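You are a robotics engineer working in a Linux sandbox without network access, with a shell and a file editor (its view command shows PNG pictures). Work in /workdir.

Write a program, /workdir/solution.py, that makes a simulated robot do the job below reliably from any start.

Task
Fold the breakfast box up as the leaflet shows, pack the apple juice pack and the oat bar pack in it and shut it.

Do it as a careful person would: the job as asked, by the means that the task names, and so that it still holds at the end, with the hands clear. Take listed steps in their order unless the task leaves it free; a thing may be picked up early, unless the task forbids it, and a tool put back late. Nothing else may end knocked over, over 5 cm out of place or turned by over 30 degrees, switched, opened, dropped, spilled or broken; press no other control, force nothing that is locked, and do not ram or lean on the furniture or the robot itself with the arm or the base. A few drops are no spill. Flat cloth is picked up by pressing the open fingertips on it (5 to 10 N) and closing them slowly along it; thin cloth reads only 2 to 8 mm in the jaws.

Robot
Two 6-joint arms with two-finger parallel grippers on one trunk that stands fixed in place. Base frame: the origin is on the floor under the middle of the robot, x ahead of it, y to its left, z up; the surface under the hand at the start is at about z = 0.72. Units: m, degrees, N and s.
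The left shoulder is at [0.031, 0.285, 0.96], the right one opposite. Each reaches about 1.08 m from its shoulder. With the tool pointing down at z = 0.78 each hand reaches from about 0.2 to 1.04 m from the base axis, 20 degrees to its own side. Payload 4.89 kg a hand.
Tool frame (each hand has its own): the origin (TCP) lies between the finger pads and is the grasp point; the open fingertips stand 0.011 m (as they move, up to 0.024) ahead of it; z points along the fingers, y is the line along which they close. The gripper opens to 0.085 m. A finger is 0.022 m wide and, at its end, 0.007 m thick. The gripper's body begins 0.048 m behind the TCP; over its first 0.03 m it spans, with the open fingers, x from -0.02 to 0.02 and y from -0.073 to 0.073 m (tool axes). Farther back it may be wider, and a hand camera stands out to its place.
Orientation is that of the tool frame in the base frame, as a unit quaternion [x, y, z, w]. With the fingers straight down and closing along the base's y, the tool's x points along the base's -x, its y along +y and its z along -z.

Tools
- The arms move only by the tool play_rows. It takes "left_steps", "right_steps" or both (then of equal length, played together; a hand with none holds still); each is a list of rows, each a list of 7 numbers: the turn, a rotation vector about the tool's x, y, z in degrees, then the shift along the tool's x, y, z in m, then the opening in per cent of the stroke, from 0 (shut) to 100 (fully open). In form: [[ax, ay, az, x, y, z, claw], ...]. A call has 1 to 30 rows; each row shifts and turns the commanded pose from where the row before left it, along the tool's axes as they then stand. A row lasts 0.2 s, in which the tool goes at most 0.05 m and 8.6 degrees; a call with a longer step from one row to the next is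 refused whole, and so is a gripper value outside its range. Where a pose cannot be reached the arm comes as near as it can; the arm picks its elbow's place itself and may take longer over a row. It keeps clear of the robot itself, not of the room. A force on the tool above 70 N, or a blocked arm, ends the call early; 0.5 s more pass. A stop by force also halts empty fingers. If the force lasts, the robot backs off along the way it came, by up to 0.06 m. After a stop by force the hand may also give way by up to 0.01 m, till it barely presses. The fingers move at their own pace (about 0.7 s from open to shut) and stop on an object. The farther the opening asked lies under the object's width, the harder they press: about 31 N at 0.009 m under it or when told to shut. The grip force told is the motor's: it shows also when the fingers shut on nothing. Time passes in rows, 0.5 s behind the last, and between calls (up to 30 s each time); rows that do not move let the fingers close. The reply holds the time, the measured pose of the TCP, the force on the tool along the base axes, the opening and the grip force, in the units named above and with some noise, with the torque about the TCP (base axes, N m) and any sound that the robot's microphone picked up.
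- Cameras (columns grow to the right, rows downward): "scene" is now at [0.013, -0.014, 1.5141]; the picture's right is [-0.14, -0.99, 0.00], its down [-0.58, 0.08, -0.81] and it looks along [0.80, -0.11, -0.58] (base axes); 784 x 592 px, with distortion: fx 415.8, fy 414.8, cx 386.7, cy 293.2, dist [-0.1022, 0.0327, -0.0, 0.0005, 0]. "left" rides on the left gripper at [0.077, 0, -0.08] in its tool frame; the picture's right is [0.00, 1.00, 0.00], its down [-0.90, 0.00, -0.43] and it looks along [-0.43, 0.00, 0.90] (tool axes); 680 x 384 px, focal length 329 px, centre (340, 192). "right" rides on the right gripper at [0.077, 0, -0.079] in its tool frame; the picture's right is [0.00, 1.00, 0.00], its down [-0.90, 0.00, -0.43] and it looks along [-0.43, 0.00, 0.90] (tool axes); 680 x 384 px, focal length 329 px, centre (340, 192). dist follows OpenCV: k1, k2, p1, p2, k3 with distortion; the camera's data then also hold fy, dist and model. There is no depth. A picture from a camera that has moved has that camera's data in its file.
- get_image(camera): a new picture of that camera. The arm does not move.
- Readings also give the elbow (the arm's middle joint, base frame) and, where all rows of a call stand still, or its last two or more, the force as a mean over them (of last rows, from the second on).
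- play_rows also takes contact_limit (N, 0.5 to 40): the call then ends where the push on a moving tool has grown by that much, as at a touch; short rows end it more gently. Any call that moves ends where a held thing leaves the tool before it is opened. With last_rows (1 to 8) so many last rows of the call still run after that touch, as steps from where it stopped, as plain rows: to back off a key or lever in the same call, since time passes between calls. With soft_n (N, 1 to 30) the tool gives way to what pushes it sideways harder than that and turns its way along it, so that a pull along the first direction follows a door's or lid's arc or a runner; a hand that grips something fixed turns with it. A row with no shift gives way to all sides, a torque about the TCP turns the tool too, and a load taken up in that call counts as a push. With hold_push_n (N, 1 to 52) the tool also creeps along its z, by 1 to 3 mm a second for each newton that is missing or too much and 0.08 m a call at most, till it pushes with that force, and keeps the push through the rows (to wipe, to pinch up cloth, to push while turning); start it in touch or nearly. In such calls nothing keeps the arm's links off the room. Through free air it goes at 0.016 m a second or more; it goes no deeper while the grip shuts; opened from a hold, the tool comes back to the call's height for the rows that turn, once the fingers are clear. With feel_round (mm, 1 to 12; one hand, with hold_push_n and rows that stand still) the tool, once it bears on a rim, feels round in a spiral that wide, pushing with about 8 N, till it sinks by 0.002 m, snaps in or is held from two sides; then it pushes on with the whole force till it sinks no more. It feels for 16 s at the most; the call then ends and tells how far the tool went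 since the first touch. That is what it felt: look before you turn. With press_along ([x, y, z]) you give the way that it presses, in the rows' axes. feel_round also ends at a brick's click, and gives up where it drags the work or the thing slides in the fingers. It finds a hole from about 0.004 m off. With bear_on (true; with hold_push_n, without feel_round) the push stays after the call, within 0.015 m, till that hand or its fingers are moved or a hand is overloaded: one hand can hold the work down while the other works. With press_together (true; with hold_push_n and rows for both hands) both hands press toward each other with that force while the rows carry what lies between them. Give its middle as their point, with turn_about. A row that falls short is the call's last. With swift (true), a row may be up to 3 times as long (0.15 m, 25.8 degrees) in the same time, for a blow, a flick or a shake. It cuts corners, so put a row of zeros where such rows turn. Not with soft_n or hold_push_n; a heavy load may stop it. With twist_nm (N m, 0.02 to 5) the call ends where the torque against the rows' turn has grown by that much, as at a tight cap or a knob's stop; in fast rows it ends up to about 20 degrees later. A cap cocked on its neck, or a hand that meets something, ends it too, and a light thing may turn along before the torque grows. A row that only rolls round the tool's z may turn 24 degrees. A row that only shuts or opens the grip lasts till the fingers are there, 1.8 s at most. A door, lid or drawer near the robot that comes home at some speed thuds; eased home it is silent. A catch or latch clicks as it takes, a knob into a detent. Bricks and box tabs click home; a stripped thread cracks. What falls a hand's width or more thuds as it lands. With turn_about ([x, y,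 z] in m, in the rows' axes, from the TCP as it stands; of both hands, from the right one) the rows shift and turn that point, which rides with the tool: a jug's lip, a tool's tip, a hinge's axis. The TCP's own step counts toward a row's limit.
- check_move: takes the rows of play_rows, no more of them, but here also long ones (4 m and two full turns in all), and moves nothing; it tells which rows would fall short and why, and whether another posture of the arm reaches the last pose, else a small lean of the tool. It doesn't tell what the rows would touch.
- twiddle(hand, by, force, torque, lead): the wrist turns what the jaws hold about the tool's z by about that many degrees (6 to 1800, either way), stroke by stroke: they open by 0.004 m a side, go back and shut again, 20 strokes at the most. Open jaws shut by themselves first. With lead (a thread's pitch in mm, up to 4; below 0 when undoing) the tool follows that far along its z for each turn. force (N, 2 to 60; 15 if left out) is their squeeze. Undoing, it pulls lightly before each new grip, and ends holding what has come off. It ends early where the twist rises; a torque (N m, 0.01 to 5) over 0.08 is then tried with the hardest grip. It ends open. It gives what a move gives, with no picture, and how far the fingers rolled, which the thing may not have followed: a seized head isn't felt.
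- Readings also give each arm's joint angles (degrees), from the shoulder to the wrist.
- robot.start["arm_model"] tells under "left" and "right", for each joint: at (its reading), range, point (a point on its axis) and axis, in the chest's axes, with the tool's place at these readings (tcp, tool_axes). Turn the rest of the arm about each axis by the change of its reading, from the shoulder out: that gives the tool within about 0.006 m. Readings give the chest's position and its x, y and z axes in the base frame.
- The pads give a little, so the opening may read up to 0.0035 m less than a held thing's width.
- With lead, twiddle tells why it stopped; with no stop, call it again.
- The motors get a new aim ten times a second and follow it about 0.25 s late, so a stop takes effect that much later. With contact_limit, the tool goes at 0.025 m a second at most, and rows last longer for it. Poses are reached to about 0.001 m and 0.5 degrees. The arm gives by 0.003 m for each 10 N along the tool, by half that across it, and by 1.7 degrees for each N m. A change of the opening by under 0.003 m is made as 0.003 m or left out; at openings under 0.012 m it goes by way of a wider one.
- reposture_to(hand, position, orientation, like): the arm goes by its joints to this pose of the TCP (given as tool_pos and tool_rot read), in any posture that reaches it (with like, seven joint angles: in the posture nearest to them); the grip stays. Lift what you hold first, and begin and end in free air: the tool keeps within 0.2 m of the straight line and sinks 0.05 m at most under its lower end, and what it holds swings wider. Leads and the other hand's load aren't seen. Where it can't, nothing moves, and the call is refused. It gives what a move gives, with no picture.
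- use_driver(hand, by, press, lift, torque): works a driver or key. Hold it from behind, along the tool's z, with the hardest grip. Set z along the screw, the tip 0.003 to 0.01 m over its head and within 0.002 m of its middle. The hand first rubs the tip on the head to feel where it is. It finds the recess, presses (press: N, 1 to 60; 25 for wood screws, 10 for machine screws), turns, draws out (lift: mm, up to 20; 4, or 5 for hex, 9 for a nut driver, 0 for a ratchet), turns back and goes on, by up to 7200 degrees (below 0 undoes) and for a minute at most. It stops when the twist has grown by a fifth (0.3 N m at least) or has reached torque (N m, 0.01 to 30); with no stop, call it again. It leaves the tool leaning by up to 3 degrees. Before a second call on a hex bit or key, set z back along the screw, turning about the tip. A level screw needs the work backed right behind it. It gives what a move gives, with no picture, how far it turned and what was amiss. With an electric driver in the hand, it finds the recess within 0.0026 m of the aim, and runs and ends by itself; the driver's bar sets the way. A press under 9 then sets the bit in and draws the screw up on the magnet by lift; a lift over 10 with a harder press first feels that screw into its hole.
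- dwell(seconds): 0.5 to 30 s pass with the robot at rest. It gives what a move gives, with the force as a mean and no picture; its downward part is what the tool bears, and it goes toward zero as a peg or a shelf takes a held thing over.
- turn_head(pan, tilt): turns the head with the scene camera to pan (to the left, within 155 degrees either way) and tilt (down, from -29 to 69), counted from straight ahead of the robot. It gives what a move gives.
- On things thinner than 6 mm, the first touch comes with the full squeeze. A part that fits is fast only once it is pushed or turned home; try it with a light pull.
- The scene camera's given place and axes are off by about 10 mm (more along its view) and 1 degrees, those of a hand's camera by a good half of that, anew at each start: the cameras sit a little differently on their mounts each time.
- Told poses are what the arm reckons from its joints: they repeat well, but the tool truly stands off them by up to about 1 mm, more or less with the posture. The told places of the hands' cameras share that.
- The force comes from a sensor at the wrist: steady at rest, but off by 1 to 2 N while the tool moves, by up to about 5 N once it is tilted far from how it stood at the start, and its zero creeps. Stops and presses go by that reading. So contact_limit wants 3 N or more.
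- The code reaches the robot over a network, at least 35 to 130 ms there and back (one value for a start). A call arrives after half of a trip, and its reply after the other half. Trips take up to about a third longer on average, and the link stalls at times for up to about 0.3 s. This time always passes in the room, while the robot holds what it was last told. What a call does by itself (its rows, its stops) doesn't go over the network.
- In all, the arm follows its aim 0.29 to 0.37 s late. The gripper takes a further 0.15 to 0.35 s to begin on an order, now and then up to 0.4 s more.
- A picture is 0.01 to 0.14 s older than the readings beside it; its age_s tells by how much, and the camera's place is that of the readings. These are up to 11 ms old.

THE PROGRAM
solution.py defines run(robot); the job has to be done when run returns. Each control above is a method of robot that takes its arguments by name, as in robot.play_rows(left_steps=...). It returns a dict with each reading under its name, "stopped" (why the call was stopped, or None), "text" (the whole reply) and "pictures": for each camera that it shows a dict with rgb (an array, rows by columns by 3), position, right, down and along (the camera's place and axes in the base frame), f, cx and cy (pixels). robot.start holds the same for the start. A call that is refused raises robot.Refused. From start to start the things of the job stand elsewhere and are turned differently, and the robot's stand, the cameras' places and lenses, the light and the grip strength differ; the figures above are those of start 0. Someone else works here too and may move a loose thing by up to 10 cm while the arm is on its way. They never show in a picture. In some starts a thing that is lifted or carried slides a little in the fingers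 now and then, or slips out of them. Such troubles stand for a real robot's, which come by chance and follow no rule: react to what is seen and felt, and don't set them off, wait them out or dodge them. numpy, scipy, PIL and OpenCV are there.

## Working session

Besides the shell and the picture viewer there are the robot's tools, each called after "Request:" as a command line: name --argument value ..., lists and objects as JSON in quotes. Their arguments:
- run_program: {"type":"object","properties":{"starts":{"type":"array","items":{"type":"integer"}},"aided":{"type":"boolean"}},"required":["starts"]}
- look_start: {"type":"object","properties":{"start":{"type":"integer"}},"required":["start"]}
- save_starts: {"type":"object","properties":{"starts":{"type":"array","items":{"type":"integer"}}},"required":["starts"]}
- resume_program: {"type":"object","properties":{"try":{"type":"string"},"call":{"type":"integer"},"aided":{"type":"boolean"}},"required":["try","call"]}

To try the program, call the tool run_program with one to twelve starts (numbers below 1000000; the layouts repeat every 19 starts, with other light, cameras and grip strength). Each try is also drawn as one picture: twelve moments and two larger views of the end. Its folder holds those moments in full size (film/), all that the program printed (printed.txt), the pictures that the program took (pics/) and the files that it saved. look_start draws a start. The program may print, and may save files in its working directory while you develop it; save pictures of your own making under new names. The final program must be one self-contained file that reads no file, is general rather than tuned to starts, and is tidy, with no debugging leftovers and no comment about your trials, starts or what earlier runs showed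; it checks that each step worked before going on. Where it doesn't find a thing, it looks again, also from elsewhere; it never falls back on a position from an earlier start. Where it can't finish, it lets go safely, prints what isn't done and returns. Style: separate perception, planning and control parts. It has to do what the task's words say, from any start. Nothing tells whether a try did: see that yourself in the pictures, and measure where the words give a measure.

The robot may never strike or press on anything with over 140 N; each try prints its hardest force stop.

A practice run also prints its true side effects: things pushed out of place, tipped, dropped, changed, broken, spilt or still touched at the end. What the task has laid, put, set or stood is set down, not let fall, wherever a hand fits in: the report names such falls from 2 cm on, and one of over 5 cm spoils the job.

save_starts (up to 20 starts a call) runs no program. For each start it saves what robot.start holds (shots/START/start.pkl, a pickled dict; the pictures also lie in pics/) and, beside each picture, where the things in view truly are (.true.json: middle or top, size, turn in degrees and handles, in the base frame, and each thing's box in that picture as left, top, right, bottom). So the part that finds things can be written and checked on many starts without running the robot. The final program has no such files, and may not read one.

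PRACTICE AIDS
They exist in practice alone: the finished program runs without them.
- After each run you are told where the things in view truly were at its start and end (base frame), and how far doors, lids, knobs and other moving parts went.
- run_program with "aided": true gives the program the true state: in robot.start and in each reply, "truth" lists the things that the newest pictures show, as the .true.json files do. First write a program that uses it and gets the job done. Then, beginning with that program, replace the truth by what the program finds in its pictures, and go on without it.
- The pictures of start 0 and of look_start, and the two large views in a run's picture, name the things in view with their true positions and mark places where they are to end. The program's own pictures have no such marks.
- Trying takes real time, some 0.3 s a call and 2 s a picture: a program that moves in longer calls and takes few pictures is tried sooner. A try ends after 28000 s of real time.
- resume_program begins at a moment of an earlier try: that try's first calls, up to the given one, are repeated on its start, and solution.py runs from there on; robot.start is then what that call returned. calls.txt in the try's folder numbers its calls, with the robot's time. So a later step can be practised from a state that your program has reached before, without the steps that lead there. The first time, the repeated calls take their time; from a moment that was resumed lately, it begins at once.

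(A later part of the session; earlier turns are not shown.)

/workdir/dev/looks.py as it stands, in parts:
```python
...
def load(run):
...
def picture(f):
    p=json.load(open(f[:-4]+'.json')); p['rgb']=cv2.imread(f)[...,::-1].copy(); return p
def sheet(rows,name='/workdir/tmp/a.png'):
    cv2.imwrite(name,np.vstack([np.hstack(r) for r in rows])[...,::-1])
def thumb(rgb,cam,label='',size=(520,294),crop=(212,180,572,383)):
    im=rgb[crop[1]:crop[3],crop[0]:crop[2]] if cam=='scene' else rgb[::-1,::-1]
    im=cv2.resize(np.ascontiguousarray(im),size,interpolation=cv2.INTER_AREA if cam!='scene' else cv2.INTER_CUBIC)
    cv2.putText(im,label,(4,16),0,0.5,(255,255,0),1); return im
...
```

```bash
cd /workdir && cat src/4_control.py src/5_job.py
```

```text
# ======================================================================================
# Control
# ======================================================================================

class Arms:
    """Turns paths of poses in the base frame into the robot's rows."""

    LOADED = 6          # N; a hand that bears more stands off its aim

    def __init__(self, robot):
        self.robot = robot
        self.reading = robot.start
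        self.aim = {hand: self.measured(hand)._replace(opening=STROKE) for hand in HANDS}
        self.sounds = []

    def measured(self, hand):
        return Pose(vec(*self.reading[f'{hand}_tool_pos']),
                    Rotation.from_quat(self.reading[f'{hand}_tool_rot']).as_matrix(),
                    self.reading[f'{hand}_width'])

    def force(self, hand):
        return np.linalg.norm(self.reading[f'{hand}_wrist_force'])

    def grip_force(self, hand):
        return self.reading[f'{hand}_gripper_force']

    def move(self, hand, *poses, **options):
        return self.move_both({hand: poses}, **options)

    def move_both(self, paths, step=0.04, swing=8, settle=0, **options):
        """Follows straight lines through the poses; tells whether it got there without a touch."""
        queue = {hand: self._divide(self.aim[hand], poses, step, swing) for hand, poses in paths.items()}
        while any(queue.values()):
            count = max(map(len, queue.values())) + settle
            settle = 0
            queue = {hand: poses + poses[-1:] * (count - len(poses)) for hand, poses in queue.items()}
            done = self._play({hand: poses[:30] for hand, poses in queue.items()}, options)
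            if done is None:
                return False
            queue = {hand: self._divide(self.aim[hand], poses[done:done + 1], 0.045, 8.4) + poses[done + 1:]
                     for hand, poses in queue.items()}
        return True

    def press(self, hand, force, rows=4):
        """Presses down with a force, which stays until that hand moves again."""
        aim = self.aim[hand]
        self._play({hand: [aim] * rows}, dict(hold_push_n=force, bear_on=True,
                                              press_along=(-aim.rotation[2]).tolist()))

    def rise(self, hand, height, opening=None, **options):
        self.move(hand, shifted(self.aim[hand], vec(0, 0, height), opening), **options)

    def set_opening(self, hand, opening):
        self.move(hand, self.aim[hand]._replace(opening=opening), settle=3)

    def wait(self, seconds):
        self.reading = self.robot.dwell(seconds=seconds)

    @staticmethod
    def _divide(start, poses, step, swing):
        rows = []
        for pose in poses:
            shift = pose.position - start.position
            spin = Rotation.from_matrix(start.rotation.T @ pose.rotation).as_rotvec()
            count = max(1, int(np.ceil(max(np.linalg.norm(shift) / step,
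                                           np.degrees(np.linalg.norm(spin)) / swing))))
            rows += [Pose(start.position + shift * share,
                          start.rotation @ Rotation.from_rotvec(spin * share).as_matrix(), pose.opening)
                     for share in np.arange(1, count + 1) / count]
            start = pose
        return rows

    def _rows(self, hand, poses):
        rows, last = [], self.aim[hand]
        for pose in poses:
            spin = Rotation.from_matrix(last.rotation.T @ pose.rotation).as_rotvec(degrees=True)
            shift = last.rotation.T @ (pose.position - last.position)
            rows.append([*spin.tolist(), *shift.tolist(), float(np.clip(pose.opening / STROKE * 100, 0, 100))])
            last = pose
        return rows

    def _play(self, paths, options):
        """Plays one call; gives the number of rows that were done, or None after a touch."""
        steps = {f'{hand}_steps': self._rows(hand, poses) for hand, poses in paths.items()}
        self.reading = self.robot.play_rows(**steps, **options)
        self.sounds.append(str(self.reading.get('heard') or ''))
        stopped = self.reading['stopped'] or ''
        short = 'short' in self.reading['text']
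        row = re.search(r'row (\d+)', stopped)
        done = int(row.group(1)) if row else len(next(iter(paths.values())))
        for hand, poses in paths.items():
            self.aim[hand] = poses[min(done, len(poses)) - 1]
            if stopped or short or 'hold_push_n' in options or self.force(hand) < self.LOADED:
                self.aim[hand] = self.measured(hand)._replace(opening=self.aim[hand].opening)
        if 'held thing left' in stopped:
            return done - 1
        if 'contact_limit' in options and 'as was asked' in stopped:
            return None
        if stopped or short:
            raise Trouble(stopped or 'an arm could not reach its pose')
        return done


# ======================================================================================
# The job
# ======================================================================================

SET_TIME = 5            # a crease has to be held this long to take its set
CLEAR_OPENING = 0.026   # by this much the open fingers are wider than a pack
LID_LEAN = -33          # the lid bends back over the hand that folds the back wall


class Job:
    """Does the steps in the leaflet's order and looks at the box after each."""

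    def __init__(self, robot):
        self.arms = Arms(robot)
        self.eyes = Eyes(robot)
        self.box = None
        self.edge = None
        self.holder = None

    def steps(self):
        return [('finding the blank', self.survey),
                ('making room for the work', self.make_room),
                ('folding the back wall', self.fold_back_wall),
                ('folding the front wall', self.fold_front_wall),
                ('folding the ears in', self.fold_ears),
                ('folding the side walls', self.fold_side_walls),
                ('packing the oat bar', self.pack_bar),
                ('packing the apple juice', self.pack_juice),
                ('folding the wings of the lid', self.fold_wings),
                ('shutting the lid', self.shut_lid)]

    # ---- Moving and looking in the box's frame

    def go(self, hand, *poses, **options):
        return self.go_both({hand: poses}, **options)

    def go_both(self, paths, **options):
        return self.arms.move_both({hand: [self.box.frame.place(pose) for pose in poses]
                                    for hand, poses in paths.items()}, **options)

    def look(self, folds=None):
        """Finds the box anew, given the folds just made; tells whether it stood where expected."""
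        expected = self.box.folded(folds or {})
        self.box = self.eyes.locate(expected)
        distance, swing = expected.frame.offset_to(self.box.frame)
        return distance < 0.006 and abs(swing) < 3

    def reach(self, paths):
        """Takes hands to poses near the box, and anew if the box has been moved meanwhile."""
        for _ in range(3):
            self.go_both(paths)
            if self.look():
                return
            paths = {hand: poses[-1:] for hand, poses in paths.items()}
        raise Trouble('the box does not stay in place')

    def park(self):
        self.arms.move_both({hand: way_to_park(hand, self.arms.aim[hand]) for hand in HANDS})
        self.holder = None

    def confirm(self, crease, low, high=180):
        if not low <= self.box.angles[crease] <= high:
            raise Trouble(f'the {crease} stands at {self.box.angles[crease]:.0f} degrees')

    # ---- Holding and sliding the box

    def hold_down(self, hand, hold, force=25):
        self.go(hand, on_floor(*hold, 0.012))
        self.go(hand, on_floor(*hold, 0.0015), step=0.004)
        self.bear_on(hand, force)
        self.holder = hand

    def bear_on(self, hand, force):
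        self.arms.press(hand, force)
        if self.arms.force(hand) < force / 2:
            raise Trouble('the hand finds no hold on the box')

    def let_go(self, hand, height=0.03):
        opening = self.arms.aim[hand].opening
        self.arms.rise(hand, height, opening + 0.005 if opening else 0.0)

    def slide(self, holds, goal):
        """Presses fingertips on the card and takes it along over the table."""
        self.go_both({hand: [on_floor(*hold, 0.015)] for hand, hold in holds.items()})
        self.go_both({hand: [on_floor(*hold)] for hand, hold in holds.items()}, step=0.004)
        frames = slide_frames(self.box.frame, goal)
        self.arms.move_both({hand: [frame.place(on_floor(*hold)) for frame in frames]
                             for hand, hold in holds.items()})
        self.arms.move_both({hand: [frames[-1].place(on_floor(*hold, 0.04))] for hand, hold in holds.items()})
        self.box = Box(goal, self.box.angles)
        self.look()

    def stands_at(self, goal, tolerance, swing_tolerance):
        distance, swing = self.box.frame.offset_to(goal)
        return distance < tolerance and abs(swing) < swing_tolerance

    def drag_blank(self, goal):
        for _ in range(9):
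            if self.stands_at(goal, 0.003, 1):
                return
            stage = drag_stage(self.box.frame, goal)
            holds = drag_holds(self.box.frame, stage, self.edge)
            self.go_both({hand: [on_floor(*hold, 0.05)] for hand, hold in holds.items()})
            if self.look():
                self.slide(holds, stage)
        raise Trouble("the blank does not come to the table's edge")

    def shove(self, hand, goal, tolerance=0.004):
        """Slides the box by its floor, with a hand that is over it."""
        for _ in range(5):
            if self.stands_at(goal, tolerance, 2.5):
                return
            self.slide({hand: middle_hold(SIDE[hand])}, goal)
        raise Trouble('the box does not slide to its place')

    def hold_at(self, place, hand, hold):
        """The hand takes the box over, brings it to a place and holds it down there."""
        side = SIDE[hand]
        if self.holder == hand:
            self.let_go(hand)
        else:
            self.let_go(HAND[-side], 0.1)
            self.go(HAND[-side], standby(-side))
            self.reach({hand: [standby(side), on_floor(*middle_hold(side), 0.1)]})
        if not self.stands_at(place, 0.004, 2.5):
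            self.go(hand, on_floor(*middle_hold(side), 0.04))
            self.shove(hand, place)
        self.go(hand, on_floor(*hold, 0.035))
        self.hold_down(hand, hold)
        self.look()

    # ---- Getting ready

    def survey(self):
        """Finds the blank, calibrates the cameras on it and chooses where to work."""
        self.park()
        self.box = self.eyes.find_blank()
        for poses in zip(*(survey_poses(hand, self.box.frame.origin) for hand in HANDS)):
            self.arms.move_both({hand: [pose] for hand, pose in zip(HANDS, poses)})
            self.box = self.eyes.locate(self.box, calibrate=True)
        self.park()
        self.edge = min(edge_stations(self.eyes.find_edge()), key=lambda place: self.eyes.clutter(place[1]))[0]

    def make_room(self):
        """Puts a pack aside if it lies where the blank or the hands have to go."""
        area = work_area(self.box.frame, self.edge)
        for pack in (BAR, JUICE):
            frame = self.find_pack(pack)
            if clearance(pack, frame, area) < 0.01:
                self.put_aside(pack, frame, area)

    # ---- Front and back wall

    def fold_back_wall(self):
        for _ in range(3):
            self.drag_blank(self.edge.moved(0, ROCKING_DEPTH))
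            if self.get_under_lid():
                break
        else:
            raise Trouble('no finger gets under the lid')
        self.let_go('left')
        self.go('left', on_floor(*BACK_WALL_HOLD, 0.025))
        self.hold_down('left', BACK_WALL_HOLD)
        self.look()
        self.go('right', *back_wall_raising(), step=0.03)
        self.overfold(1, back_wall_pose, 162, 163.5)
        self.go('right', *back_wall_leaving())
        self.look({'back wall': 90, 'lid': LID_LEAN, 'left back ear': -20, 'right back ear': -38})
        self.confirm('back wall', 75)

    def get_under_lid(self):
        """Rocks the blank on the table's edge to get a finger under its far end, and bends that end up."""
        self.go_both({'left': [on_floor(*ROCKING_HOLD, 0.04)],
                      'right': [at_tip((0.13, 0.1, 0.12), ACROSS), BESIDE_FLAP]})
        if not self.look():
            return False
        self.hold_down('left', ROCKING_HOLD, 12)
        self.rock(22, 12)
        self.go('right', UNDER_FLAP)
        self.rock(-22, 25)
        self.go('right', *(under_lid(angle) for angle in (25, 38, 50, 65, 80)), step=0.03)
        self.arms.wait(3)
        self.go('right', *(under_lid(angle) for angle in (65, 50, 35)))
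        self.look({'back wall': 38, 'lid': 3})
        if self.box.angles['back wall'] > 15:
            return True
        self.let_go('left', 0.06)
        self.look({'back wall': 0, 'lid': 0})
        return False

    def rock(self, angle, force):
        start = self.edge.take_in(self.arms.aim['left'])
        poses = [self.edge.place(swung(start, np.zeros(3), rx(angle * step / 6))) for step in range(1, 7)]
        self.arms.move('left', *poses, hold_push_n=force, bear_on=True)

    def overfold(self, end, pose_at, angle, goal):
        """Bends a wall on until the hand, which gives under the load, truly holds it at an angle."""
        for _ in range(6):
            self.go('right', pose_at(angle), step=0.004, settle=1)
            reached = wall_angle_at(end, self.box.frame.take_in(self.arms.measured('right')))
            if reached > goal - 1 or self.arms.force('right') > 40:
                break
            angle += min(goal - reached, 6)
        self.arms.wait(SET_TIME)

    def fold_front_wall(self):
        self.hold_at(front_wall_place(self.edge), 'left', FRONT_WALL_HOLD)
        self.go('right', *front_wall_raising(), step=0.03)
        self.overfold(-1, front_wall_pose, 160, 158)
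        self.go('right', *front_wall_leaving())
        self.look({'front wall': 90})
        self.confirm('front wall', 75)

    # ---- Ears and side walls

    def fold_ears(self):
        for side in (-1, 1):
            self.hold_at(front_wall_place(self.edge), HAND[side], middle_hold(side))
            self.fold_ear_pair(HAND[-side])

    def fold_ear_pair(self, hand):
        side = SIDE[hand]
        for end in (-1, 1):
            self.go(hand, *ear_folding(side, end), step=0.03)
            self.arms.wait(SET_TIME)
            self.go(hand, *ear_leaving(side, end))
        self.go(hand, standby(side))
        ears = [f'{hand} {name} ear' for name in END.values()]
        self.look(dict.fromkeys(ears, 88))
        for ear in ears:
            self.confirm(ear, 60)

    def fold_side_walls(self):
        for side in (1, -1):
            self.hold_at(self.edge.moved(0, FOLDING_DEPTH), HAND[side], side_wall_hold(side))
            self.fold_side_wall(HAND[-side])
        self.let_go('left')
        self.go('left', on_floor(*middle_hold(-1), 0.04))
        self.shove('left', packing_place(self.edge), 0.012)
        self.park()

    def fold_side_wall(self, hand):
        side = SIDE[hand]
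        for end in (1, -1):
            way, upright = wall_righting(side, end)
            self.go(hand, *way)
            self.go(hand, upright, step=0.004, settle=1)
            self.go(hand, way[-1], step=0.006)
            self.go(hand, *way[::-1])
        dive = side_wall_dive(side)
        self.go(hand, dive[0])
        self.look()
        self.go(hand, dive[1])
        if not self.go(hand, *dive[2:], step=0.005, contact_limit=10):
            raise Trouble('no finger gets under the side wall')
        self.go(hand, *side_wall_lifting(side), step=0.02, settle=2)
        self.go(hand, *(side_wall_raised(side, angle) for angle in (70, 80, 90)), step=0.015)
        self.go(hand, *side_wall_rolling(side), step=0.01, swing=5)
        self.go(hand, *side_wall_closing(side), step=0.002, settle=2)
        self.press_tabs_home(hand)
        self.go(hand, standby(side))
        self.look({f'{hand} {part}': 90 for part in ('outer wall', 'wall top', 'inner wall')})
        self.confirm(f'{hand} outer wall', 75)

    def press_tabs_home(self, hand):
        """Pinches the double wall and pushes it down until its tabs click into the floor."""
        side = SIDE[hand]
        self.go(hand, side_wall_pinch(side, 0.0255), settle=2)
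        self.arms.sounds.clear()
        for height in (-0.002, -0.006, -0.01):
            self.go(hand, side_wall_pinch(side, height), step=0.003)
            if 'click' in ' '.join(self.arms.sounds) or self.arms.force(hand) > 48:
                break
        self.go(hand, side_wall_pinch(side, 0.012), step=0.005)
        self.arms.set_opening(hand, 0.0255)
        self.arms.rise(hand, 0.1)

    # ---- Packs

    def find_pack(self, pack):
        frame = self.eyes.find_pack(pack)
        if frame is None:
            raise Trouble(f'the {pack.name} is not to be seen')
        return frame

    def holds_pack(self, grip):
        return self.eyes.sees_held(grip)

    def pick_up(self, pack):
        frame = self.find_pack(pack)
        hand = 'left' if frame.y > self.edge.y else 'right'
        for _ in range(5):
            grip = self.straddle(hand, pack, frame)
            if grip and self.squeeze(grip):
                self.arms.move(hand, grip.pose(0.015, grip.shut), step=0.01)
                if self.holds_pack(grip):
                    self.arms.move(hand, grip.pose(0.05, grip.shut), step=0.02)
                    return grip
            self.arms.set_opening(hand, pack.width + CLEAR_OPENING)
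            self.arms.rise(hand, 0.12)
            frame = self.eyes.find_pack(pack, hand)
            if frame is None:
                self.park()
                frame = self.find_pack(pack)
        raise Trouble(f'the {pack.name} cannot be picked up')

    def straddle(self, hand, pack, frame):
        """Lowers the open fingers round a pack, watching that it stays where it is."""
        wide = pack.width + CLEAR_OPENING
        self.arms.move(hand, Grip(hand, pack, frame).pose(0.16, wide))
        for height, options in ((0.07, {}), (0.03, {}), (0, dict(step=0.005, contact_limit=5))):
            grip = Grip(hand, pack, frame)
            arrived = self.arms.move(hand, grip.pose(height, wide), **options)
            seen = self.eyes.find_pack(pack, hand)
            if not arrived or seen is None or frame.offset_to(seen)[0] > 0.015:
                return None
            frame = seen
        return grip

    def squeeze(self, grip):
        """Closes the fingers no further than it takes for them to bear on the pack."""
        for squeeze in SQUEEZES:
            grip.shut = grip.pack.width - squeeze
            self.arms.set_opening(grip.hand, grip.pack.width + 0.005)
            self.arms.set_opening(grip.hand, grip.shut)
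            if self.arms.grip_force(grip.hand) > 0.55:
                return True
        return False

    def set_down(self, grip, frame, point, yaw=0.0, lean=0.0):
        """Lowers the pack to a point of a frame and draws the fingers out."""
        def over(height):
            return frame.place(grip.carrying(vec(*point) + (0, 0, height), yaw, lean))

        self.arms.move(grip.hand, over(0.01), step=0.03)
        self.arms.move(grip.hand, over(0.0005), step=0.003, settle=1)
        self.arms.set_opening(grip.hand, grip.pack.width + 0.005)
        self.arms.rise(grip.hand, 0.02, step=0.01)

    def put_aside(self, pack, frame, area):
        for place in spare_places(frame, self.edge):
            if clearance(pack, place, area) > 0.03 and self.eyes.clutter(footprint(pack, place, 0.05)) == 0:
                break
        else:
            raise Trouble(f'there is no free place for the {pack.name}')
        grip = self.pick_up(pack)
        place = Frame(place.x, place.y, grip.frame.yaw)
        self.arms.move(grip.hand, place.place(grip.carrying((0, 0, 0.04))), step=0.03)
        self.set_down(grip, place, (0, 0, 0))
        self.park()

    def put_in_box(self, pack):
        y, lean = PLACE_IN_BOX[pack]
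        for _ in range(3):
            grip = self.pick_up(pack)
            self.look()
            self.reach({grip.hand: way_into_box(grip, self.box)})
            if self.holds_pack(grip):
                yaw = 90 - SIDE[grip.hand] * 90
                self.go(grip.hand, grip.carrying((0, y, 0.075), yaw, lean))
                self.set_down(grip, self.box.frame, (0, y, CARD), yaw, lean)
                self.go(grip.hand, grip.carrying((0, -0.015, 0.095), yaw, lean)._replace(opening=pack.width + 0.005),
                        step=0.02)
                self.look()
                return grip.hand
            self.park()
        raise Trouble(f'the {pack.name} keeps slipping out of the fingers')

    def pack_bar(self):
        """The bar goes to the back wall, which leaves room for the fingers that bring the juice."""
        hand = self.put_in_box(BAR)
        self.go(hand, bar_pusher(-0.033, 0.09), bar_pusher(-0.033, 0.009), step=0.03)
        self.go(hand, bar_pusher(0.01, 0.009), step=0.005)
        self.go(hand, bar_pusher(-0.005, 0.012), bar_pusher(-0.02, 0.11))
        self.look()
        self.park()
        self.look()

    def pack_juice(self):
        self.put_in_box(JUICE)
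        self.park()

    # ---- Lid

    def fold_wings(self):
        self.look()
        for hand in ('right', 'left'):
            side = SIDE[hand]
            other, lid = HAND[-side], self.lid_lean()
            self.reach({other: [lid_pinch(-side, lid, 0.038, 0.12), lid_pinch(-side, lid, 0.038, 0.05)],
                        hand: wing_approach(side, lid)})
            self.go(other, lid_pinch(-side, lid, 0.038), step=0.015)
            self.arms.set_opening(other, 0.0)
            self.go(hand, *wing_folding(side, lid), step=0.03)
            self.arms.wait(SET_TIME)
            self.go(hand, *wing_leaving(side, lid))
            self.arms.set_opening(other, 0.038)
            self.go(other, lid_pinch(-side, lid, 0.038, 0.12))
            self.look({f'{hand} wing': 91})
            self.confirm(f'{hand} wing', 75)

    def lid_lean(self):
        return self.box.angles['back wall'] + self.box.angles['lid'] - 90

    def shut_lid(self):
        lid = self.lid_lean()
        self.reach({'left': [on_rim(-1, 0.1), on_rim(-1, 0.03)],
                    'right': [flap_pinch(lid, 0, 0.038, 0.09), flap_pinch(lid, 0, 0.038, 0.06)]})
        self.go('left', on_rim(-1, 0.015))
        self.go('left', on_rim(-1, 0.002), step=0.004)
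        self.bear_on('left', 15)
        self.look()
        self.fold_flap(lid)
        self.go('right', *lid_approach(lid), step=0.03)
        self.go('right', *lid_lowering(lid), step=0.012, swing=5)
        self.go('right', *flap_tucking(), step=0.012, swing=5)
        self.go('right', *lid_pressing(), step=0.012, swing=5)
        self.arms.wait(8)
        self.arms.rise('right', 0.06, step=0.01)
        self.let_go('left')
        self.park()
        self.arms.wait(3)
        self.look({'lid': 90, 'flap': 90})
        self.confirm('lid', 80)

    def fold_flap(self, lid):
        rest = SET_SHARE * FLAP_FOLD
        self.go('right', flap_pinch(lid, 0, 0.038), step=0.02)
        self.arms.set_opening('right', 0.0)
        self.go('right', *(flap_pinch(lid, angle, 0.0) for angle in np.linspace(0, FLAP_FOLD, 14)[1:]))
        self.arms.wait(SET_TIME)
        self.go('right', *(flap_pinch(lid, angle, 0.0) for angle in np.linspace(FLAP_FOLD, rest, 7)[1:]))
        self.arms.set_opening('right', 0.038)
        self.go('right', flap_pinch(lid, rest, 0.038, 0.06))
        self.look({'flap': rest})
        self.confirm('flap', 35)

    def withdraw(self):
        """Lets go of whatever is held and takes the hands up and away."""
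        for hand in HANDS:
            self.let_go(hand)
        self.park()


def run(robot):
    job = Job(robot)
    steps = job.steps()
    for number, (name, step) in enumerate(steps):
        try:
            step()
        except (Trouble, robot.Refused) as trouble:
            print(f'Gave up while {name}: {trouble}.')
            print('Not done:', ', '.join(name for name, _ in steps[number:]) + '.')
            with suppress(Trouble, robot.Refused):
                job.withdraw()
            return
    print('The box is folded, packed and shut.')
```

```bash
cd /workdir && cat dev/build.sh dev/oracle.py dev/logging_tail.py dev/looks.py dev/replay.py dev/ev_box.py dev/ev_cal.py dev/dry.py; ls runs | tail -20; ls runs/055_start18 | head -30; ls shots/0 shots/0/pics
```

```text
#!/bin/bash
# build.sh oracle|logged|final
cd /workdir
case $1 in
 oracle) cat src/1_geometry.py src/3_planning.py src/4_control.py src/5_job.py dev/oracle.py dev/logging_tail.py $2 > solution.py;;
 logged) cat src/[1-5]_*.py dev/spy.py dev/logging_tail.py $2 > solution.py;;
 final) cat src/[1-5]_*.py > solution.py;;
esac
python3 -m py_compile solution.py


# ---------------- DEV ONLY: truth-based eyes and logging
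import json, sys
def _name(n): return n.replace('breakfast box ','').replace('lid wing','wing').replace('tuck flap','flap')
LOOKS=[]
def true_box(T,prior):
    b=T.get('breakfast box')
    if b is None: return prior
    ang=dict(prior.angles) if prior else {}
    ang.update({k:t['now'] for k,t in T.items() if k in NET and 'now' in t})
    fr=Frame(*b['centre'][:2],b['yaw'])
    F=panel_frames(ang); L=[np.zeros(3)]; W=[vec(*b['centre'])]
    for k,t in T.items():
        if k in NET and 'pivot' in t and NET[k].parent and ('wall' in k):
            R,s=F[NET[k].parent]; L.append(R@NET[k].pivot+s); W.append(vec(*t['pivot']))
    L=np.array(L)[:,:2]; W=np.array(W)[:,:2]
    if len(L)>3:
        l=L-L.mean(0); w=W-W.mean(0); yaw=np.degrees(np.arctan2((l[:,0]*w[:,1]-l[:,1]*w[:,0]).sum(),(l*w).sum()))
        if abs(wrap(yaw-b['yaw']))<1.0:
            o=W.mean(0)-rz(yaw)[:2,:2]@L.mean(0); fr=Frame(*o,yaw)
    return Box(fr,ang)
def short(box): return f'{box.frame.x:.4f} {box.frame.y:.4f} {box.frame.yaw:.1f} '+' '.join(''.join(w[0] for w in k.split())+f'={v:.0f}' for k,v in sorted(box.angles.items()) if abs(v)>0.5)
class OracleEyes:
    def __init__(s,robot):
        s.robot=robot; robot.turn_head(pan=0,tilt=55); s.known={}; s.T={}
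        for t in s.things(robot.start): s.known[_name(t['name'])]=t
    def things(s,r): return r['truth'] if isinstance(r['truth'],list) else r['truth']['things']
    def snap(s,cams,kind,**kw):
        T={}; rec=dict(kind=kind,cams=list(cams),caller=[sys._getframe(i).f_code.co_name for i in (2,3,4)],**kw)
        for c in cams:
            r=s.robot.get_image(camera=c); T.update({_name(t['name']):t for t in s.things(r)})
        s.known.update(T); s.T=T; rec['truth']=T; r=LAST[0] if LAST else s.robot.start; rec['t']=r['t']
        rec['hands']={h:[r[h+'_tool_pos'],r[h+'_tool_rot'],r[h+'_width']] for h in HANDS}
        LOOKS.append(rec); json.dump(LOOKS,open('looks.json','w')); return T
    def find_blank(s): return true_box(s.snap(['scene'],'blank'),None)
    def locate(s,box,calibrate=False):
        T=s.snap(['scene','left','right'],'locate',calibrate=calibrate,prior=[box.frame.x,box.frame.y,box.frame.yaw,box.angles])
        b=true_box(T,box); print(f"{LOOKS[-1]['t']:.0f}",LOOKS[-1]['caller'][1],short(b),file=LOG,flush=True); return b
    def find_edge(s):
        s.snap(['scene'],'edge'); K=s.known
        return Frame(K['green hopper']['centre'][0]-0.19 if 'green hopper' in K else K['hopper lid']['centre'][0]-0.085,0,-90)
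    def clutter(s,points):
        n=0
        for k,t in s.known.items():
            if k not in NET and 'breakfast' not in k and 'size' in t and 'centre' in t and 'pack' not in k:
                q=Frame(*t['centre'][:2],t['yaw']).to_local(points); n+=((abs(q[:,0])<t['size'][0]/2)&(abs(q[:,1])<t['size'][1]/2)).sum()
        return n
    def find_pack(s,pack,hand=None):
        T=s.snap([hand or 'scene'],'pack',pack=pack.name); t=T.get(pack.name)
        return t and Frame(*t['centre'][:2],t['yaw'])
    def sees_held(s,grip):
        T=s.snap([grip.hand],'held',pack=grip.pack.name); t=T.get(grip.pack.name); p=LOOKS[-1]['hands'][grip.hand][0]
        print('held',t and (vec(*t['centre'])-p).round(4),t and t['tilt'],file=LOG,flush=True)
        return bool(t and np.linalg.norm(vec(*t['centre'])-p)<grip.middle[2]+0.008)
Eyes=OracleEyes

LAST=[]
LOG=open('log.txt','w')
_play0=Arms._play
def _play1(self,paths,options):
    try: return _play0(self,paths,options)
    finally:
        r=self.reading; LAST[:]=[r]; f=sys._getframe(1); names=[]
        while f and len(names)<2:
            if f.f_code.co_name not in ('move_both','move','go','go_both','rise','set_opening','press'): names.append(f'{f.f_code.co_name}:{f.f_lineno}')
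            f=f.f_back
        print(f"   {r['t']:.1f}",'<'.join(names),*(f"{h[0]} n={len(p)} e={((vec(*r[h+'_tool_pos'])-p[-1].position)*1000).round(1)} F={r[h+'_wrist_force']} w={r[h+'_width']*1000:.1f} g={r[h+'_gripper_force']}" for h,p in paths.items()),r.get('heard') or '',(r['stopped'] or '')[:150],*[l[:300] for l in r['text'].split('\n') if 'short' in l],file=LOG,flush=True)
Arms._play=_play1
import json,glob,os,numpy as np,cv2
def load(run):
    r=f'/workdir/runs/{run}'
    L=json.load(open(r+'/looks.json'))
    fs=sorted(f for f in glob.glob(r+'/pics/*.png') if not os.path.basename(f).startswith('000'))
    k=0
    for l in L:
        l['files']={}
        for c in l['cams']:
            assert c in os.path.basename(fs[k]),(c,fs[k]); l['files'][c]=fs[k]; k+=1
    return L
def picture(f):
    p=json.load(open(f[:-4]+'.json')); p['rgb']=cv2.imread(f)[...,::-1].copy(); return p
def sheet(rows,name='/workdir/tmp/a.png'):
    cv2.imwrite(name,np.vstack([np.hstack(r) for r in rows])[...,::-1])
def thumb(rgb,cam,label='',size=(520,294),crop=(212,180,572,383)):
    im=rgb[crop[1]:crop[3],crop[0]:crop[2]] if cam=='scene' else rgb[::-1,::-1]
    im=cv2.resize(np.ascontiguousarray(im),size,interpolation=cv2.INTER_AREA if cam!='scene' else cv2.INTER_CUBIC)
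    cv2.putText(im,label,(4,16),0,0.5,(255,255,0),1); return im
if __name__=='__main__':
    import sys
    L=load(sys.argv[1])
    sheet([[thumb(picture(L[i]['files'][c])['rgb'],c,f"{i} {c} {L[i]['caller'][1]}") for c in ('left','scene','right')] for i in eval(sys.argv[2])])
import sys,time,re as _re; sys.path.insert(0,'/workdir/dev')
from looks import *
def code():
    G={}; exec(compile(''.join(open(f'/workdir/src/{n}.py').read() for n in ('1_geometry','2_perception','3_planning')),'sol','exec'),G)
    o=open('/workdir/dev/oracle.py').read(); exec(o[:o.index('class OracleEyes')],G); return G
globals().update({k:v for k,v in code().items() if not k.startswith('__')})
class Tape:
    def __init__(s): s.l=None
    def turn_head(s,**k): pass
    def get_image(s,camera): return {'pictures':{camera:picture(s.l['files'][camera])}}
def overlay(view,cam,box,label='',extra=None):
    im=np.clip(view.rgb,0,255).astype(np.uint8); k=3 if cam=='scene' else 1
    im=cv2.resize(im,None,fx=k,fy=k,interpolation=cv2.INTER_CUBIC)
    m=view.silhouette(box.faces()); 
    for c in cv2.findContours(m,cv2.RETR_LIST,cv2.CHAIN_APPROX_NONE)[0]:
        for u,v in c[::2,0]: im[v*k+k//2,u*k+k//2]=(0,0,255)
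    P,o,g,sc,_=outline_matches(box,view,0.003)
    for (u,v),e in zip(view.project(P),g): cv2.circle(im,(int(u*k+k/2),int(v*k+k/2)),1,(0,255,0) if abs(e)<0.001 else (255,0,0),-1)
    return thumb(im,cam,label,crop=tuple(3*np.array((242,190,542,360))))
from replay import *
ab=lambda k:''.join(w[0] for w in k.split())
show=eval(os.environ.get('SHOW','[]')); V=os.environ.get('V')
for run in sys.argv[1:]:
    L=load(run); T=Tape(); E=Eyes(T); rows=[]; tb=None; errs=[]
    for i,l in enumerate(L):
        T.l=l; t0=time.time()
        if l['kind']=='blank': box=E.find_blank(); tb=true_box(l['truth'],None); continue
        if l['kind']!='locate': continue
        pr=Box(Frame(*l['prior'][:3]),l['prior'][3])
        folds={k:v for k,v in pr.angles.items() if abs(v-tb.angles[k])>1e-6}
        if pr.frame.offset_to(tb.frame)[0]>1e-6: box=box.at(pr.frame)
        unsure=[k for k in folds]
        if folds.get('front wall'): folds.update({'left front ear':-37,'right front ear':-37})
        if folds.get('back wall')==90: unsure=['back wall','lid']
        if folds.get('lid')==90: unsure=['lid']
        if folds.get('back wall')==38: unsure=['back wall']
        for h in HANDS:
            if h+' outer wall' in folds: unsure=[h+' outer wall']
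        box=E.calibrate(box) if l['calibrate'] else E.locate(box.folded(folds),unsure)
        tb=true_box(l['truth'],pr); f=box.frame
        e=np.r_[tb.frame.to_local(f.origin)[:2]*1e3,wrap(f.yaw-tb.frame.yaw)]
        bad={ab(k):f'{box.angles[k]:.0f}/{tb.angles[k]:.0f}' for k in NET if k in l['truth'] and abs(box.angles[k]-tb.angles[k])>4}
        if not l['calibrate']:
            errs.append(e)
            if V or abs(e[:2]).max()>1.5 or abs(e[2])>0.7 or bad: print(run,i,l['caller'][1],e.round(1),E.fit.support,*(f'{k}={v}' for k,v in bad.items()),f'{time.time()-t0:.1f}s')
        if i in show: rows.append([overlay(E.views[c],c,box,str(i)) for c in ('left','scene','right')])
        for h in HANDS:
            if h+' outer wall' in folds:
                box=box.locked([f'{h} {p}' for p in ('outer wall','wall top','inner wall','front ear','back ear')]+(['front wall','back wall'] if h=='right' else []))
    print(run,'mean',np.mean(errs,0).round(2),'sd',np.std(errs,0).round(2),'max',np.abs(errs).max(0).round(1))
    if rows: sheet(rows)
from replay import *
for run in sys.argv[1:]:
    L=load(run); T=Tape(); E=Eyes(T); rows=[]
    for l in L[:4]:
        T.l=l; t0=time.time()
        box=E.find_blank() if l['kind']=='blank' else E.calibrate(box)
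        tb=true_box(l['truth'],None); f=box.frame
        print(run,l['kind'],f'{(f.x-tb.frame.x)*1e3:.1f} {(f.y-tb.frame.y)*1e3:.1f} {wrap(f.yaw-tb.frame.yaw):.2f}',f'{time.time()-t0:.1f}s')
        if l['kind']!='blank': rows.append([overlay(E.views[c],c,box) for c in ('left','scene','right')])
    print((E.mounts.errors.reshape(3,2,3)*[[1000],[57.3]]).round(1).reshape(3,6).tolist(),[round(float(p.card_warmth),2) for p in E.palettes.values()])
    print((np.sqrt(np.diag(np.linalg.inv(E.mounts.information))).reshape(3,2,3)*[[1000],[57.3]]).round(1).reshape(3,6).tolist())
    sheet(rows)
import sys,json,glob,pickle; sys.path.insert(0,'/workdir/dev')
import model as M, numpy as np
src=''.join(open(f'/workdir/src/{n}.py').read() for n in ('1_geometry','3_planning','4_control','5_job'))
exec(compile(src,'sol','exec'))
class Fake:
    class Refused(Exception): pass
    def __init__(s,n):
        s.start=pickle.load(open(f'/workdir/shots/{n}/start.pkl','rb')); s.r={k:v for k,v in s.start.items() if k!='pictures'}
        s.T={}
        for f in glob.glob(f'/workdir/shots/{n}/pics/*.true.json'): s.T.update({t['name']:t for t in json.load(open(f))['things']})
        s.q={h:s.start[h+'_joint angles'] for h in HANDS}; s.t=0; s.bad={}; s.lim={h:[np.array(s.q[h])]*2 for h in HANDS}; s.trace=[]
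    def pose(s,h): return vec(*s.r[h+'_tool_pos']),Rotation.from_quat(s.r[h+'_tool_rot']).as_matrix(),s.r[h+'_width']/.00085
    def where(s):
        f=sys._getframe(2)
        while f.f_code.co_name in ('_play','move_both','move','go','go_both','rise','set_opening','press','reach','let_go','<listcomp>'): f=f.f_back
        return f'{f.f_code.co_name}:{f.f_lineno}'
    def play_rows(s,**k):
        s.r=dict(s.r); w=s.where(); n=len(k.get('left_steps') or k['right_steps']); assert n<=30
        for i in range(n):
            for h in HANDS:
                if h+'_steps' in k:
                    row=k[h+'_steps'][i]; p,R,_=s.pose(h); assert np.linalg.norm(row[:3])<8.6 and np.linalg.norm(row[3:6])<.05
                    p=p+R@row[3:6]; R=R@Rotation.from_rotvec(row[:3],degrees=True).as_matrix()
                    s.r[h+'_tool_pos']=p; s.r[h+'_tool_rot']=Rotation.from_matrix(R).as_quat(); s.r[h+'_width']=row[6]*.00085
                    s.r[h+'_wrist_force']=[0,0,k.get('hold_push_n',0)]; s.r[h+'_gripper_force']=4
                    if FULL and (i%2==0 or i==n-1):
                        s.q[h],e=M.ik(h,p,R,s.q[h]); s.lim[h]=[np.minimum(s.lim[h][0],s.q[h]),np.maximum(s.lim[h][1],s.q[h])]
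                        if e>1e-3: s.bad[(w,h)]=(round(e,4),s.q[h].round())
            s.trace.append((w,s.pose('left'),s.pose('right'),JOB.box))
        s.t+=n*.2+.7; s.r.update(stopped=None,text='',heard='click'); return s.r
    def dwell(s,seconds): s.t+=seconds; return s.r
class Eyes:
    def __init__(s,r): s.r=r; s.T=r.T
    def find_blank(s): t=s.T['breakfast box']; return Box(Frame(*t['centre'][:2],t['yaw']))
    def locate(s,box,calibrate=False): return box
    def find_edge(s):
        K=s.T; return Frame(K['green hopper']['centre'][0]-0.19 if 'green hopper' in K else K['hopper lid']['centre'][0]-0.085 if 'hopper lid' in K else EDGE[N],0,-90)
    def clutter(s,p): return 0
    def sees_held(s,g): return True
    def find_pack(s,pack,hand=None): t=s.T[pack.name]; return Frame(*t['centre'][:2],t['yaw'])
EDGE={12:.45,18:.40}
_sd=Job.set_down
def sd(s,grip,frame,point,*a):
    _sd(s,grip,frame,point,*a)
    if point[2]==0: print('   aside',grip.pack.name,s.eyes.T[grip.pack.name]['centre'],'->',round(frame.x,3),round(frame.y,3)); s.eyes.T[grip.pack.name].update(centre=[frame.x,frame.y])
Job.set_down=sd
_i=Job.__init__
def init(s,r):
    global JOB; JOB=s; _i(s,r)
Job.__init__=init
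FULL=len(sys.argv)>2
for N in eval(sys.argv[1]):
    r=Fake(N); print('layout',N); run(r); print('   t',round(r.t))
    for k,v in r.bad.items(): print('   reach',k,v)
    if FULL and sys.argv[2]=='2':
        print(r.lim); hh={}
        for w,L,R,b in r.trace[::2]:
            if np.linalg.norm(L[0]-R[0])<0.3: hh[w]=min(hh.get(w,999),M.hh(L,R))
        print({k:v for k,v in hh.items() if v<25})
050_start1
050_start16
050_start18
050_start4
051_start1
051_start16
051_start18
052_start16
052_start18
053_start16
053_start17
053_start18
054_start18
054_start3
054_start5
054_start8
055_start1
055_start18
055_start4
055_start9
calls.txt
film
film.png
log.txt
looks.json
pics
printed.txt
solution.py
shots/0:
pics
start.pkl

shots/0/pics:
000_left.json
000_left.png
000_left.true.json
000_right.json
000_right.png
000_right.true.json
000_scene.json
000_scene.png
000_scene.true.json
```

```bash
cd /workdir && cat shots/0/pics/000_scene.true.json | head -c 3500; echo; cat dev/model.py | head -140
```

```text
{"time_s": 0.0, "things": [{"name": "breakfast box", "centre": [0.676, -0.177, 0.721], "size": [0.186, 0.118, 0.003], "yaw": -78.0, "tilt": 0, "foot_top_z": [0.72, 0.723], "box": [376, 369, 467, 427]}, {"name": "apple juice pack", "centre": [0.702, 0.247, 0.736], "size": [0.088, 0.047, 0.032], "yaw": -157.0, "tilt": 0, "foot_top_z": [0.72, 0.752], "box": [224, 383, 256, 425]}, {"name": "breakfast box inside", "top": [0.68, -0.176, 0.723], "size": [0.142, 0.091], "yaw": -78.0}, {"name": "oat bar pack", "centre": [0.939, -0.37, 0.729], "size": [0.104, 0.038, 0.018], "yaw": -48.0, "tilt": 0, "foot_top_z": [0.72, 0.738], "box": [451, 305, 481, 330]}, {"name": "breakfast box right front ear", "centre": [0.609, -0.309, 0.721], "handles": [[0.617, -0.328, 0.721]], "moves": "turns", "axis":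 [-0.98, -0.2, 0.0], "pivot": [0.601, -0.284, 0.721], "now": -0.0, "shut_open": [90.0, 0.0], "box": [466, 398, 497, 426]}, {"name": "breakfast box left inner wall", "centre": [0.635, 0.022, 0.721], "handles": [[0.63, 0.048, 0.721]], "moves": "turns", "axis": [0.98, 0.2, 0.0], "pivot": [0.642, -0.011, 0.721], "now": 0.0, "shut_open": [90.0, 0.0], "box": [318, 398, 360, 444]}, {"name": "green hopper", "centre": [0.69, 0.365, 0.767], "size": [0.056, 0.056, 0.095], "yaw": -83.0, "tilt": 0, "foot_top_z": [0.72, 0.815], "box": [162, 377, 203, 427]}, {"name": "breakfast box right outer wall", "centre": [0.701, -0.302, 0.721], "moves": "turns", "axis": [-0.98, -0.2, 0.0], "pivot": [0.694, -0.268, 0.721], "now": -0.0, "shut_open": [90.0, 0.0], "box": [445, 362, 493, 404]}, {"name": "breakfast box right wall top", "centre": [0.709, -0.339, 0.721], "moves": "turns", "axis": [-0.98, -0.2, 0.0], "pivot": [0.708, -0.336, 0.721], "now": 0.0, "shut_open": [90.0, 0.0], "box": [469, 363, 494, 395]}, {"name": "breakfast box front wall", "centre": [0.584, -0.195, 0.721], "moves": "turns", "axis": [-0.2, 0.98, 0.0], "pivot": [0.618, -0.188, 0.721], "now": 0.0, "shut_open": [90.0, 0.0], "box": [394, 404, 481, 452]}, {"name": "breakfast box left wall top", "centre": [0.643, -0.014, 0.721], "moves": "turns", "axis": [0.98, 0.2, 0.0], "pivot": [0.643, -0.018, 0.721], "now": 0.0, "shut_open": [90.0, 0.0], "box": [346, 397, 362, 436]}, {"name": "breakfast box right inner wall", "centre": [0.716, -0.376, 0.721], "handles": [[0.722, -0.401, 0.721]], "moves": "turns", "axis": [-0.98, -0.2, 0.0], "pivot": [0.71, -0.342, 0.721], "now": 0.0, "shut_open": [90.0, 0.0], "box": [471, 356, 517, 394]}, {"name": "breakfast box left outer wall", "centre": [0.65, -0.051, 0.721], "moves": "turns", "axis": [0.98,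 0.2, 0.0], "pivot": [0.657, -0.085, 0.721], "now": -0.0, "shut_open": [90.0, 0.0], "box": [348, 388, 392, 437]}, {"name": "hopper lid", "centre": [0.585, 0.35, 0.733], "size": [0.056, 0.056, 0.026], "yaw": -80.0, "tilt": 0, "foot_top_z": [0.72, 0.745], "box": [171, 438, 200, 469]}, {"name": "breakfast box left back ear", "centre": [0.743, -0.044, 0.721], "handles": [[0.735, -0.025, 0.721]], "moves": "turns", "axis": [0.98, 0.2, 0.0], "pivot": [0.75, -0.07, 0.721], "now": 0.0, "shut_open": [90.0, 0.0], "box": [350, 369, 376, 393]}, {"name": "breakfast box left lid wing", "centre": [0.836, -0.034, 0.721], "handles": [[0.842, -0.006, 0.721]], "moves": "turns", "axis": [0.98, 0.2, 0.0], "pivot": [0.839, -0.06, 0.721], "now": 0.0, "shut_open": [90.0, 0.0], "box": [340, 341, 371, 368]}]}
import numpy as np, pickle, cv2
from scipy.spatial.transform import Rotation as Rot
from lib import *
S17=pickle.load(open('/workdir/shots/17/start.pkl','rb'))
AM=S17['arm_model']; CH=A(0,0,0.96)
def fk(h,q):
    m=AM[h]; R=np.eye(3); t=np.zeros(3); pts=[]; axs=[]
    for i in range(7):
        p=A(*m['point'][i]); a=A(*m['axis'][i])
        pts.append(R@p+t+CH); axs.append(R@a)
        if i==2: continue
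        Q=Rot.from_rotvec(a/np.linalg.norm(a)*np.radians(q[i]-m['at'][i])).as_matrix()
        t=t+R@(p-Q@p); R=R@Q
    return R@A(*m['tcp'])+t+CH, R@np.array(m['tool_axes']).T, np.array(pts), np.array(axs)
def ik(h,p,R,q):
    q=np.array(q,float); rng=np.array(AM[h]['range'])
    for it in range(60):
        P,Q,pts,axs=fk(h,q)
        e=np.r_[p-P,0.3*Rot.from_matrix(R@Q.T).as_rotvec()]
        if np.linalg.norm(e)<1e-4: break
        J=np.vstack([np.cross(axs,P-pts).T,0.3*axs.T])
        d=J.T@np.linalg.solve(J@J.T+1e-4*np.eye(6),e)
        d*=min(1,0.2/np.abs(d).max())
        q=np.clip(q+np.degrees(d),rng[:,0],rng[:,1])
    return q,np.linalg.norm(e)
def mir(P): return [(-x,y) for x,y in P][::-1]
EAR=[(90,62),(140,62),(144,65.5),(144,109.5),(119,123.3),(90,125.3)]
WING=[(82,130),(92,131.5),(102,135),(112,142),(122,152),(133,167),(142.5,181),(142.5,214),(82,235)]
rect=lambda a,b,c,d:[(a,c),(b,c),(b,d),(a,d)]
PAN={'floor':(None,None,None,rect(-93.2,93.2,-59,59)),
 'fw':('floor',(0,-59),(-1,0),rect(-90,90,-127.3,-59)),
 'bw':('floor',(0,59),(1,0),rect(-90,90,59,128)),
 'l':('bw',(0,128),(1,0),rect(-82,82,128,242.5)),
 'tf':('l',(0,242.5),(1,0),[(-78,242.5),(78,242.5),(78,290),(66,304),(-66,304),(-78,290)])}
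for s,n in ((1,'r'),(-1,'l')):
    m=(lambda P:P) if s>0 else mir
    PAN[n+'fe']=('fw',(89.9*s,0),(0,-s),m([(x,-y) for x,y in EAR]))
    PAN[n+'be']=('bw',(89.9*s,0),(0,-s),m(EAR))
    PAN[n+'ow']=('floor',(93.2*s,0),(0,-s),m(rect(93.2,162.3,-60.2,60.2)))
    PAN[n+'wt']=(n+'ow',(162.3*s,0),(0,-s),m(rect(162.3,169.1,-57,57)))
    PAN[n+'iw']=(n+'wt',(169.1*s,0),(0,-s),m([(169.1,-56.5),(234,-53),(234,53),(169.1,56.5)]))
    PAN[n+'lw']=('l',(82*s,0),(0,-s),m(WING))
def frames(ang):
    F={}
    for k,(par,piv,ax,_) in PAN.items():
        if par is None: F[k]=(np.eye(3),A(0,0,0.0015)); continue
        R,t=F[par]; Q=Rot.from_rotvec(A(*ax,0)*np.radians(ang.get(k,0))).as_matrix(); p=A(*piv,0)/1000
        F[k]=(R@Q,t+R@(p-Q@p))
    return F
def cbox(x,y,z,d=3):
    g=[np.linspace(a,b,max(2,int(abs(b-a)/d)+1)) for a,b in (x,y,z)]
    P=np.stack(np.meshgrid(*g,indexing='ij'),-1); m=np.ones(P.shape[:3],bool); m[1:-1,1:-1,1:-1]=False
    return P[m]
def tip(claw): w=claw/100; return 0.0237-0.013*w**2.5
def cyl(c,a,r,l0,l1,d=10):
    a=A(*a); u=np.cross(a,[0.3,0.5,0.8]); u/=np.linalg.norm(u); v=np.cross(a,u)
    th=np.linspace(0,2*np.pi,int(6.3*r/d)); L=np.linspace(l0,l1,int(abs(l1-l0)/d)+2)
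    return (A(*c)+L[:,None,None]*a+r*(np.cos(th)[:,None]*u+np.sin(th)[:,None]*v)).reshape(-1,3)
def gripper(claw):
    w=85*claw/100/2; T=tip(claw)*1000; out=62+11*claw/100; P={}
    for s,n in ((1,'+'),(-1,'-')):
        P['pad'+n]=cbox((-11,11),(s*w,s*(w+6.5)),(T-37.5,T),2)
        P['fing'+n]=cbox((-9,9),(s*(w+6.5),s*(w+13)),(T-45,T-6.5))
        L=[]
        for t in np.linspace(0,1,12):
            z=(T-43)*(1-t)-65*t; y=(w+15)*(1-t)+out*t; yi=(w+1)*(1-t)+10*t
            xx=13.5 if z>-35 else 17.5 if z>-60 else 20
            L.append(cbox((-xx,xx),(s*yi,s*y),(z,z-0.1),5))
        P['link'+n]=np.vstack(L)
    P['palm']=np.vstack([cbox((-20,20),(-out,out),(-85,-65),6),cbox((-20,20),(-35,35),(-103,-50),6),cyl((0,0,0),(0,0,1),37.5,-200,-103)])
    P['cam']=np.vstack([cbox((65,98),(-16,16),(-117,-85),6),cbox((37,65),(-12,12),(-125,-110),6),cbox((-55,-35),(-18,18),(-122,-85),6)])
    P['wrist']=cyl((0,0,0),(0,0,1),42,-300,-200)
    return {k:v/1000 for k,v in P.items()}
def pdist(P,poly):
    a=np.array(poly,float)/1000; b=np.roll(a,-1,0); d=b-a; q=P[:,None,:2]-a
    t=np.clip((q*d).sum(-1)/(d*d).sum(-1),0,1); D=np.linalg.norm(q-t[...,None]*d,axis=-1).min(1)
    cr=d[:,0]*q[...,1]-d[:,1]*q[...,0]; ins=(cr>=0).all(1)|(cr<=0).all(1)
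    return np.hypot(np.where(ins,0,D),np.maximum(abs(P[:,2])-0.0015,0))
def clear(ang,p,R,claw,lim=8,edge=-0.038):
    F=frames(ang); out=[]
    for g,P in gripper(claw).items():
        W=P@R.T+p
        for k,(Q,t) in F.items():
            d=pdist((W-t)@Q,PAN[k][3]).min()*1000
            if d<lim: out.append((round(d),g,k))
        d=np.hypot(np.maximum(W[:,2],0),np.maximum(edge-W[:,1],0)).min()*1000
        if d<lim: out.append((round(d),g,'table'))
    return ' '.join(f'{g}/{k}:{d}' for d,g,k in sorted(out))
def draw(ang,hands,views=((0,0),(90,0),(0,90),(35,30)),sc=900,size=400,c=(0.03,0.04,0.09)):
    F=frames(ang); ims=[]
    for az,el in views:
        V=rx(el)@rz(-az); im=np.full((size,size,3),255,np.uint8); items=[]
        pr=lambda P:((np.atleast_2d(P)-c)@V.T)
        px=lambda P:np.c_[size/2+P[:,0]*sc,size/2-P[:,2]*sc].astype(np.int32)
        cv2.polylines(im,[px(pr(np.array([(-.3,-.038,0),(.3,-.038,0),(.3,.35,0),(-.3,.35,0)])))],True,(150,150,150))
        for k,(Q,t) in F.items():
            P=pr(np.c_[np.array(PAN[k][3])/1000,np.zeros(len(PAN[k][3]))]@Q.T+t); o=im.copy()
            cv2.fillPoly(o,[px(P)],(120,180,220)); im=cv2.addWeighted(im,.7,o,.3,0); cv2.polylines(im,[px(P)],True,(0,60,120))
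        for (p,R,claw),col in zip(hands,((200,0,0),(0,0,200))):
            for u,v in px(pr(np.vstack(list(gripper(claw).values()))@R.T+p)):
                if 0<=u<size and 0<=v<size: im[v,u]=col
        ims.append(im)
    return np.hstack(ims)
def at(pt,R,claw=0,tool=None):
    return A(*pt)-R@A(*(tool if tool is not None else (0,0,tip(claw)))),R,claw
def reach(h,poses,B,q=None):
    q=AM[h]['at'] if q is None else q; p0,R0,_,_=fk(h,q); res=[]
    for p,R,_ in poses:
        p=B.o+B.R@p; R=B.R@R; w=Rot.from_matrix(R0.T@R).as_rotvec(); n=int(np.linalg.norm(w)/0.2+np.linalg.norm(p-p0)/0.08)+1; worst=0
        for t in np.arange(1,n+1)/n:
            q,e=ik(h,p0+(p-p0)*t,R0@Rot.from_rotvec(w*t).as_matrix(),q); worst=max(worst,e)
        p0,R0=p,R; res.append((q.copy(),worst))
    return res
if __name__=='__main__':
    print(AM['left']['point'],AM['left']['range'])
    s=pickle.load(open('/workdir/shots/13/start.pkl','rb'))
    for h in ('left','right'):
        p,R,pts,ax=fk(h,s[h+'_joint angles']); print(p,s[h+'_tool_pos'],R.round(2).tolist(),pts[3],s[h+'_elbow'])
    q,e=ik('right',A(0.885,-0.0036,0.8236),rz(-90)@ori([0,0,-1],[0,-1,0]),AM['right']['at']); print(q,e)
from scipy.spatial import cKDTree
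def hh(a,b):
    X=np.vstack(list(gripper(a[2]).values()))@a[1].T+a[0]; Y=np.vstack(list(gripper(b[2]).values()))@b[1].T+b[0]
    return round(cKDTree(X).query(Y)[0].min()*1000)
def review(items,B=Box((0.487,0),-90),pic=True,**kw):
    ims=[]
    for ang,L,R in items:
        print(ang,'\n   L',clear(ang,*L,lim=6),'\n   R',clear(ang,*R,lim=6),'| hh',hh(L,R))
        if pic: ims.append(draw(ang,[L,R],**kw))
    for k,h in ((1,'left'),(2,'right')):
        for x in (0.487,0.60):
            r=reach(h,[i[k] for i in items],Box((x,0),-90))
            print(h,x,' '.join(('!' if e>1e-3 else '')+str(q[[0,1,3,4,5,6]].round().astype(int).tolist()).replace(' ','') for q,e in r))
    if pic: cv2.imwrite('/workdir/tmp/a.png',np.vstack(ims))
```

```bash
cd /workdir/dev && ls ../runs/*/looks.json | tr '\n' ' '; python3 -c "
from looks import *
L=load('055_start4')
for i,l in enumerate(L[:14]): print(i,l['kind'],l['cams'],l['caller'])
rows=[[thumb(picture(L[i]['files'][c])['rgb'],c,f'{i} {c}',crop=(0,0,784,592)) for c in ('left','scene','right')] for i in (1,2,3)]
sheet(rows)
"
```

```text
../runs/051_start1/looks.json ../runs/051_start16/looks.json ../runs/051_start18/looks.json ../runs/052_start16/looks.json ../runs/052_start18/looks.json ../runs/053_start16/looks.json ../runs/053_start17/looks.json ../runs/054_start3/looks.json ../runs/054_start5/looks.json ../runs/054_start8/looks.json ../runs/055_start1/looks.json ../runs/055_start18/looks.json ../runs/055_start4/looks.json ../runs/055_start9/looks.json 0 blank ['scene'] ['survey', 'run', '<module>']
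1 locate ['scene', 'left', 'right'] ['survey', 'run', '<module>']
2 locate ['scene', 'left', 'right'] ['survey', 'run', '<module>']
3 locate ['scene', 'left', 'right'] ['survey', 'run', '<module>']
4 edge ['scene'] ['survey', 'run', '<module>']
5 pack ['scene'] ['find_pack', 'make_room', 'run']
6 pack ['scene'] ['find_pack', 'pick_up', 'put_aside']
7 pack ['right'] ['straddle', 'pick_up', 'put_aside']
8 pack ['right'] ['straddle', 'pick_up', 'put_aside']
9 pack ['right'] ['straddle', 'pick_up', 'put_aside']
10 held ['right'] ['holds_pack', 'pick_up', 'put_aside']
11 pack ['scene'] ['find_pack', 'make_room', 'run']
12 locate ['scene', 'left', 'right'] ['look', 'drag_blank', 'fold_back_wall']
13 locate ['scene', 'left', 'right'] ['look', 'slide', 'drag_blank']
```

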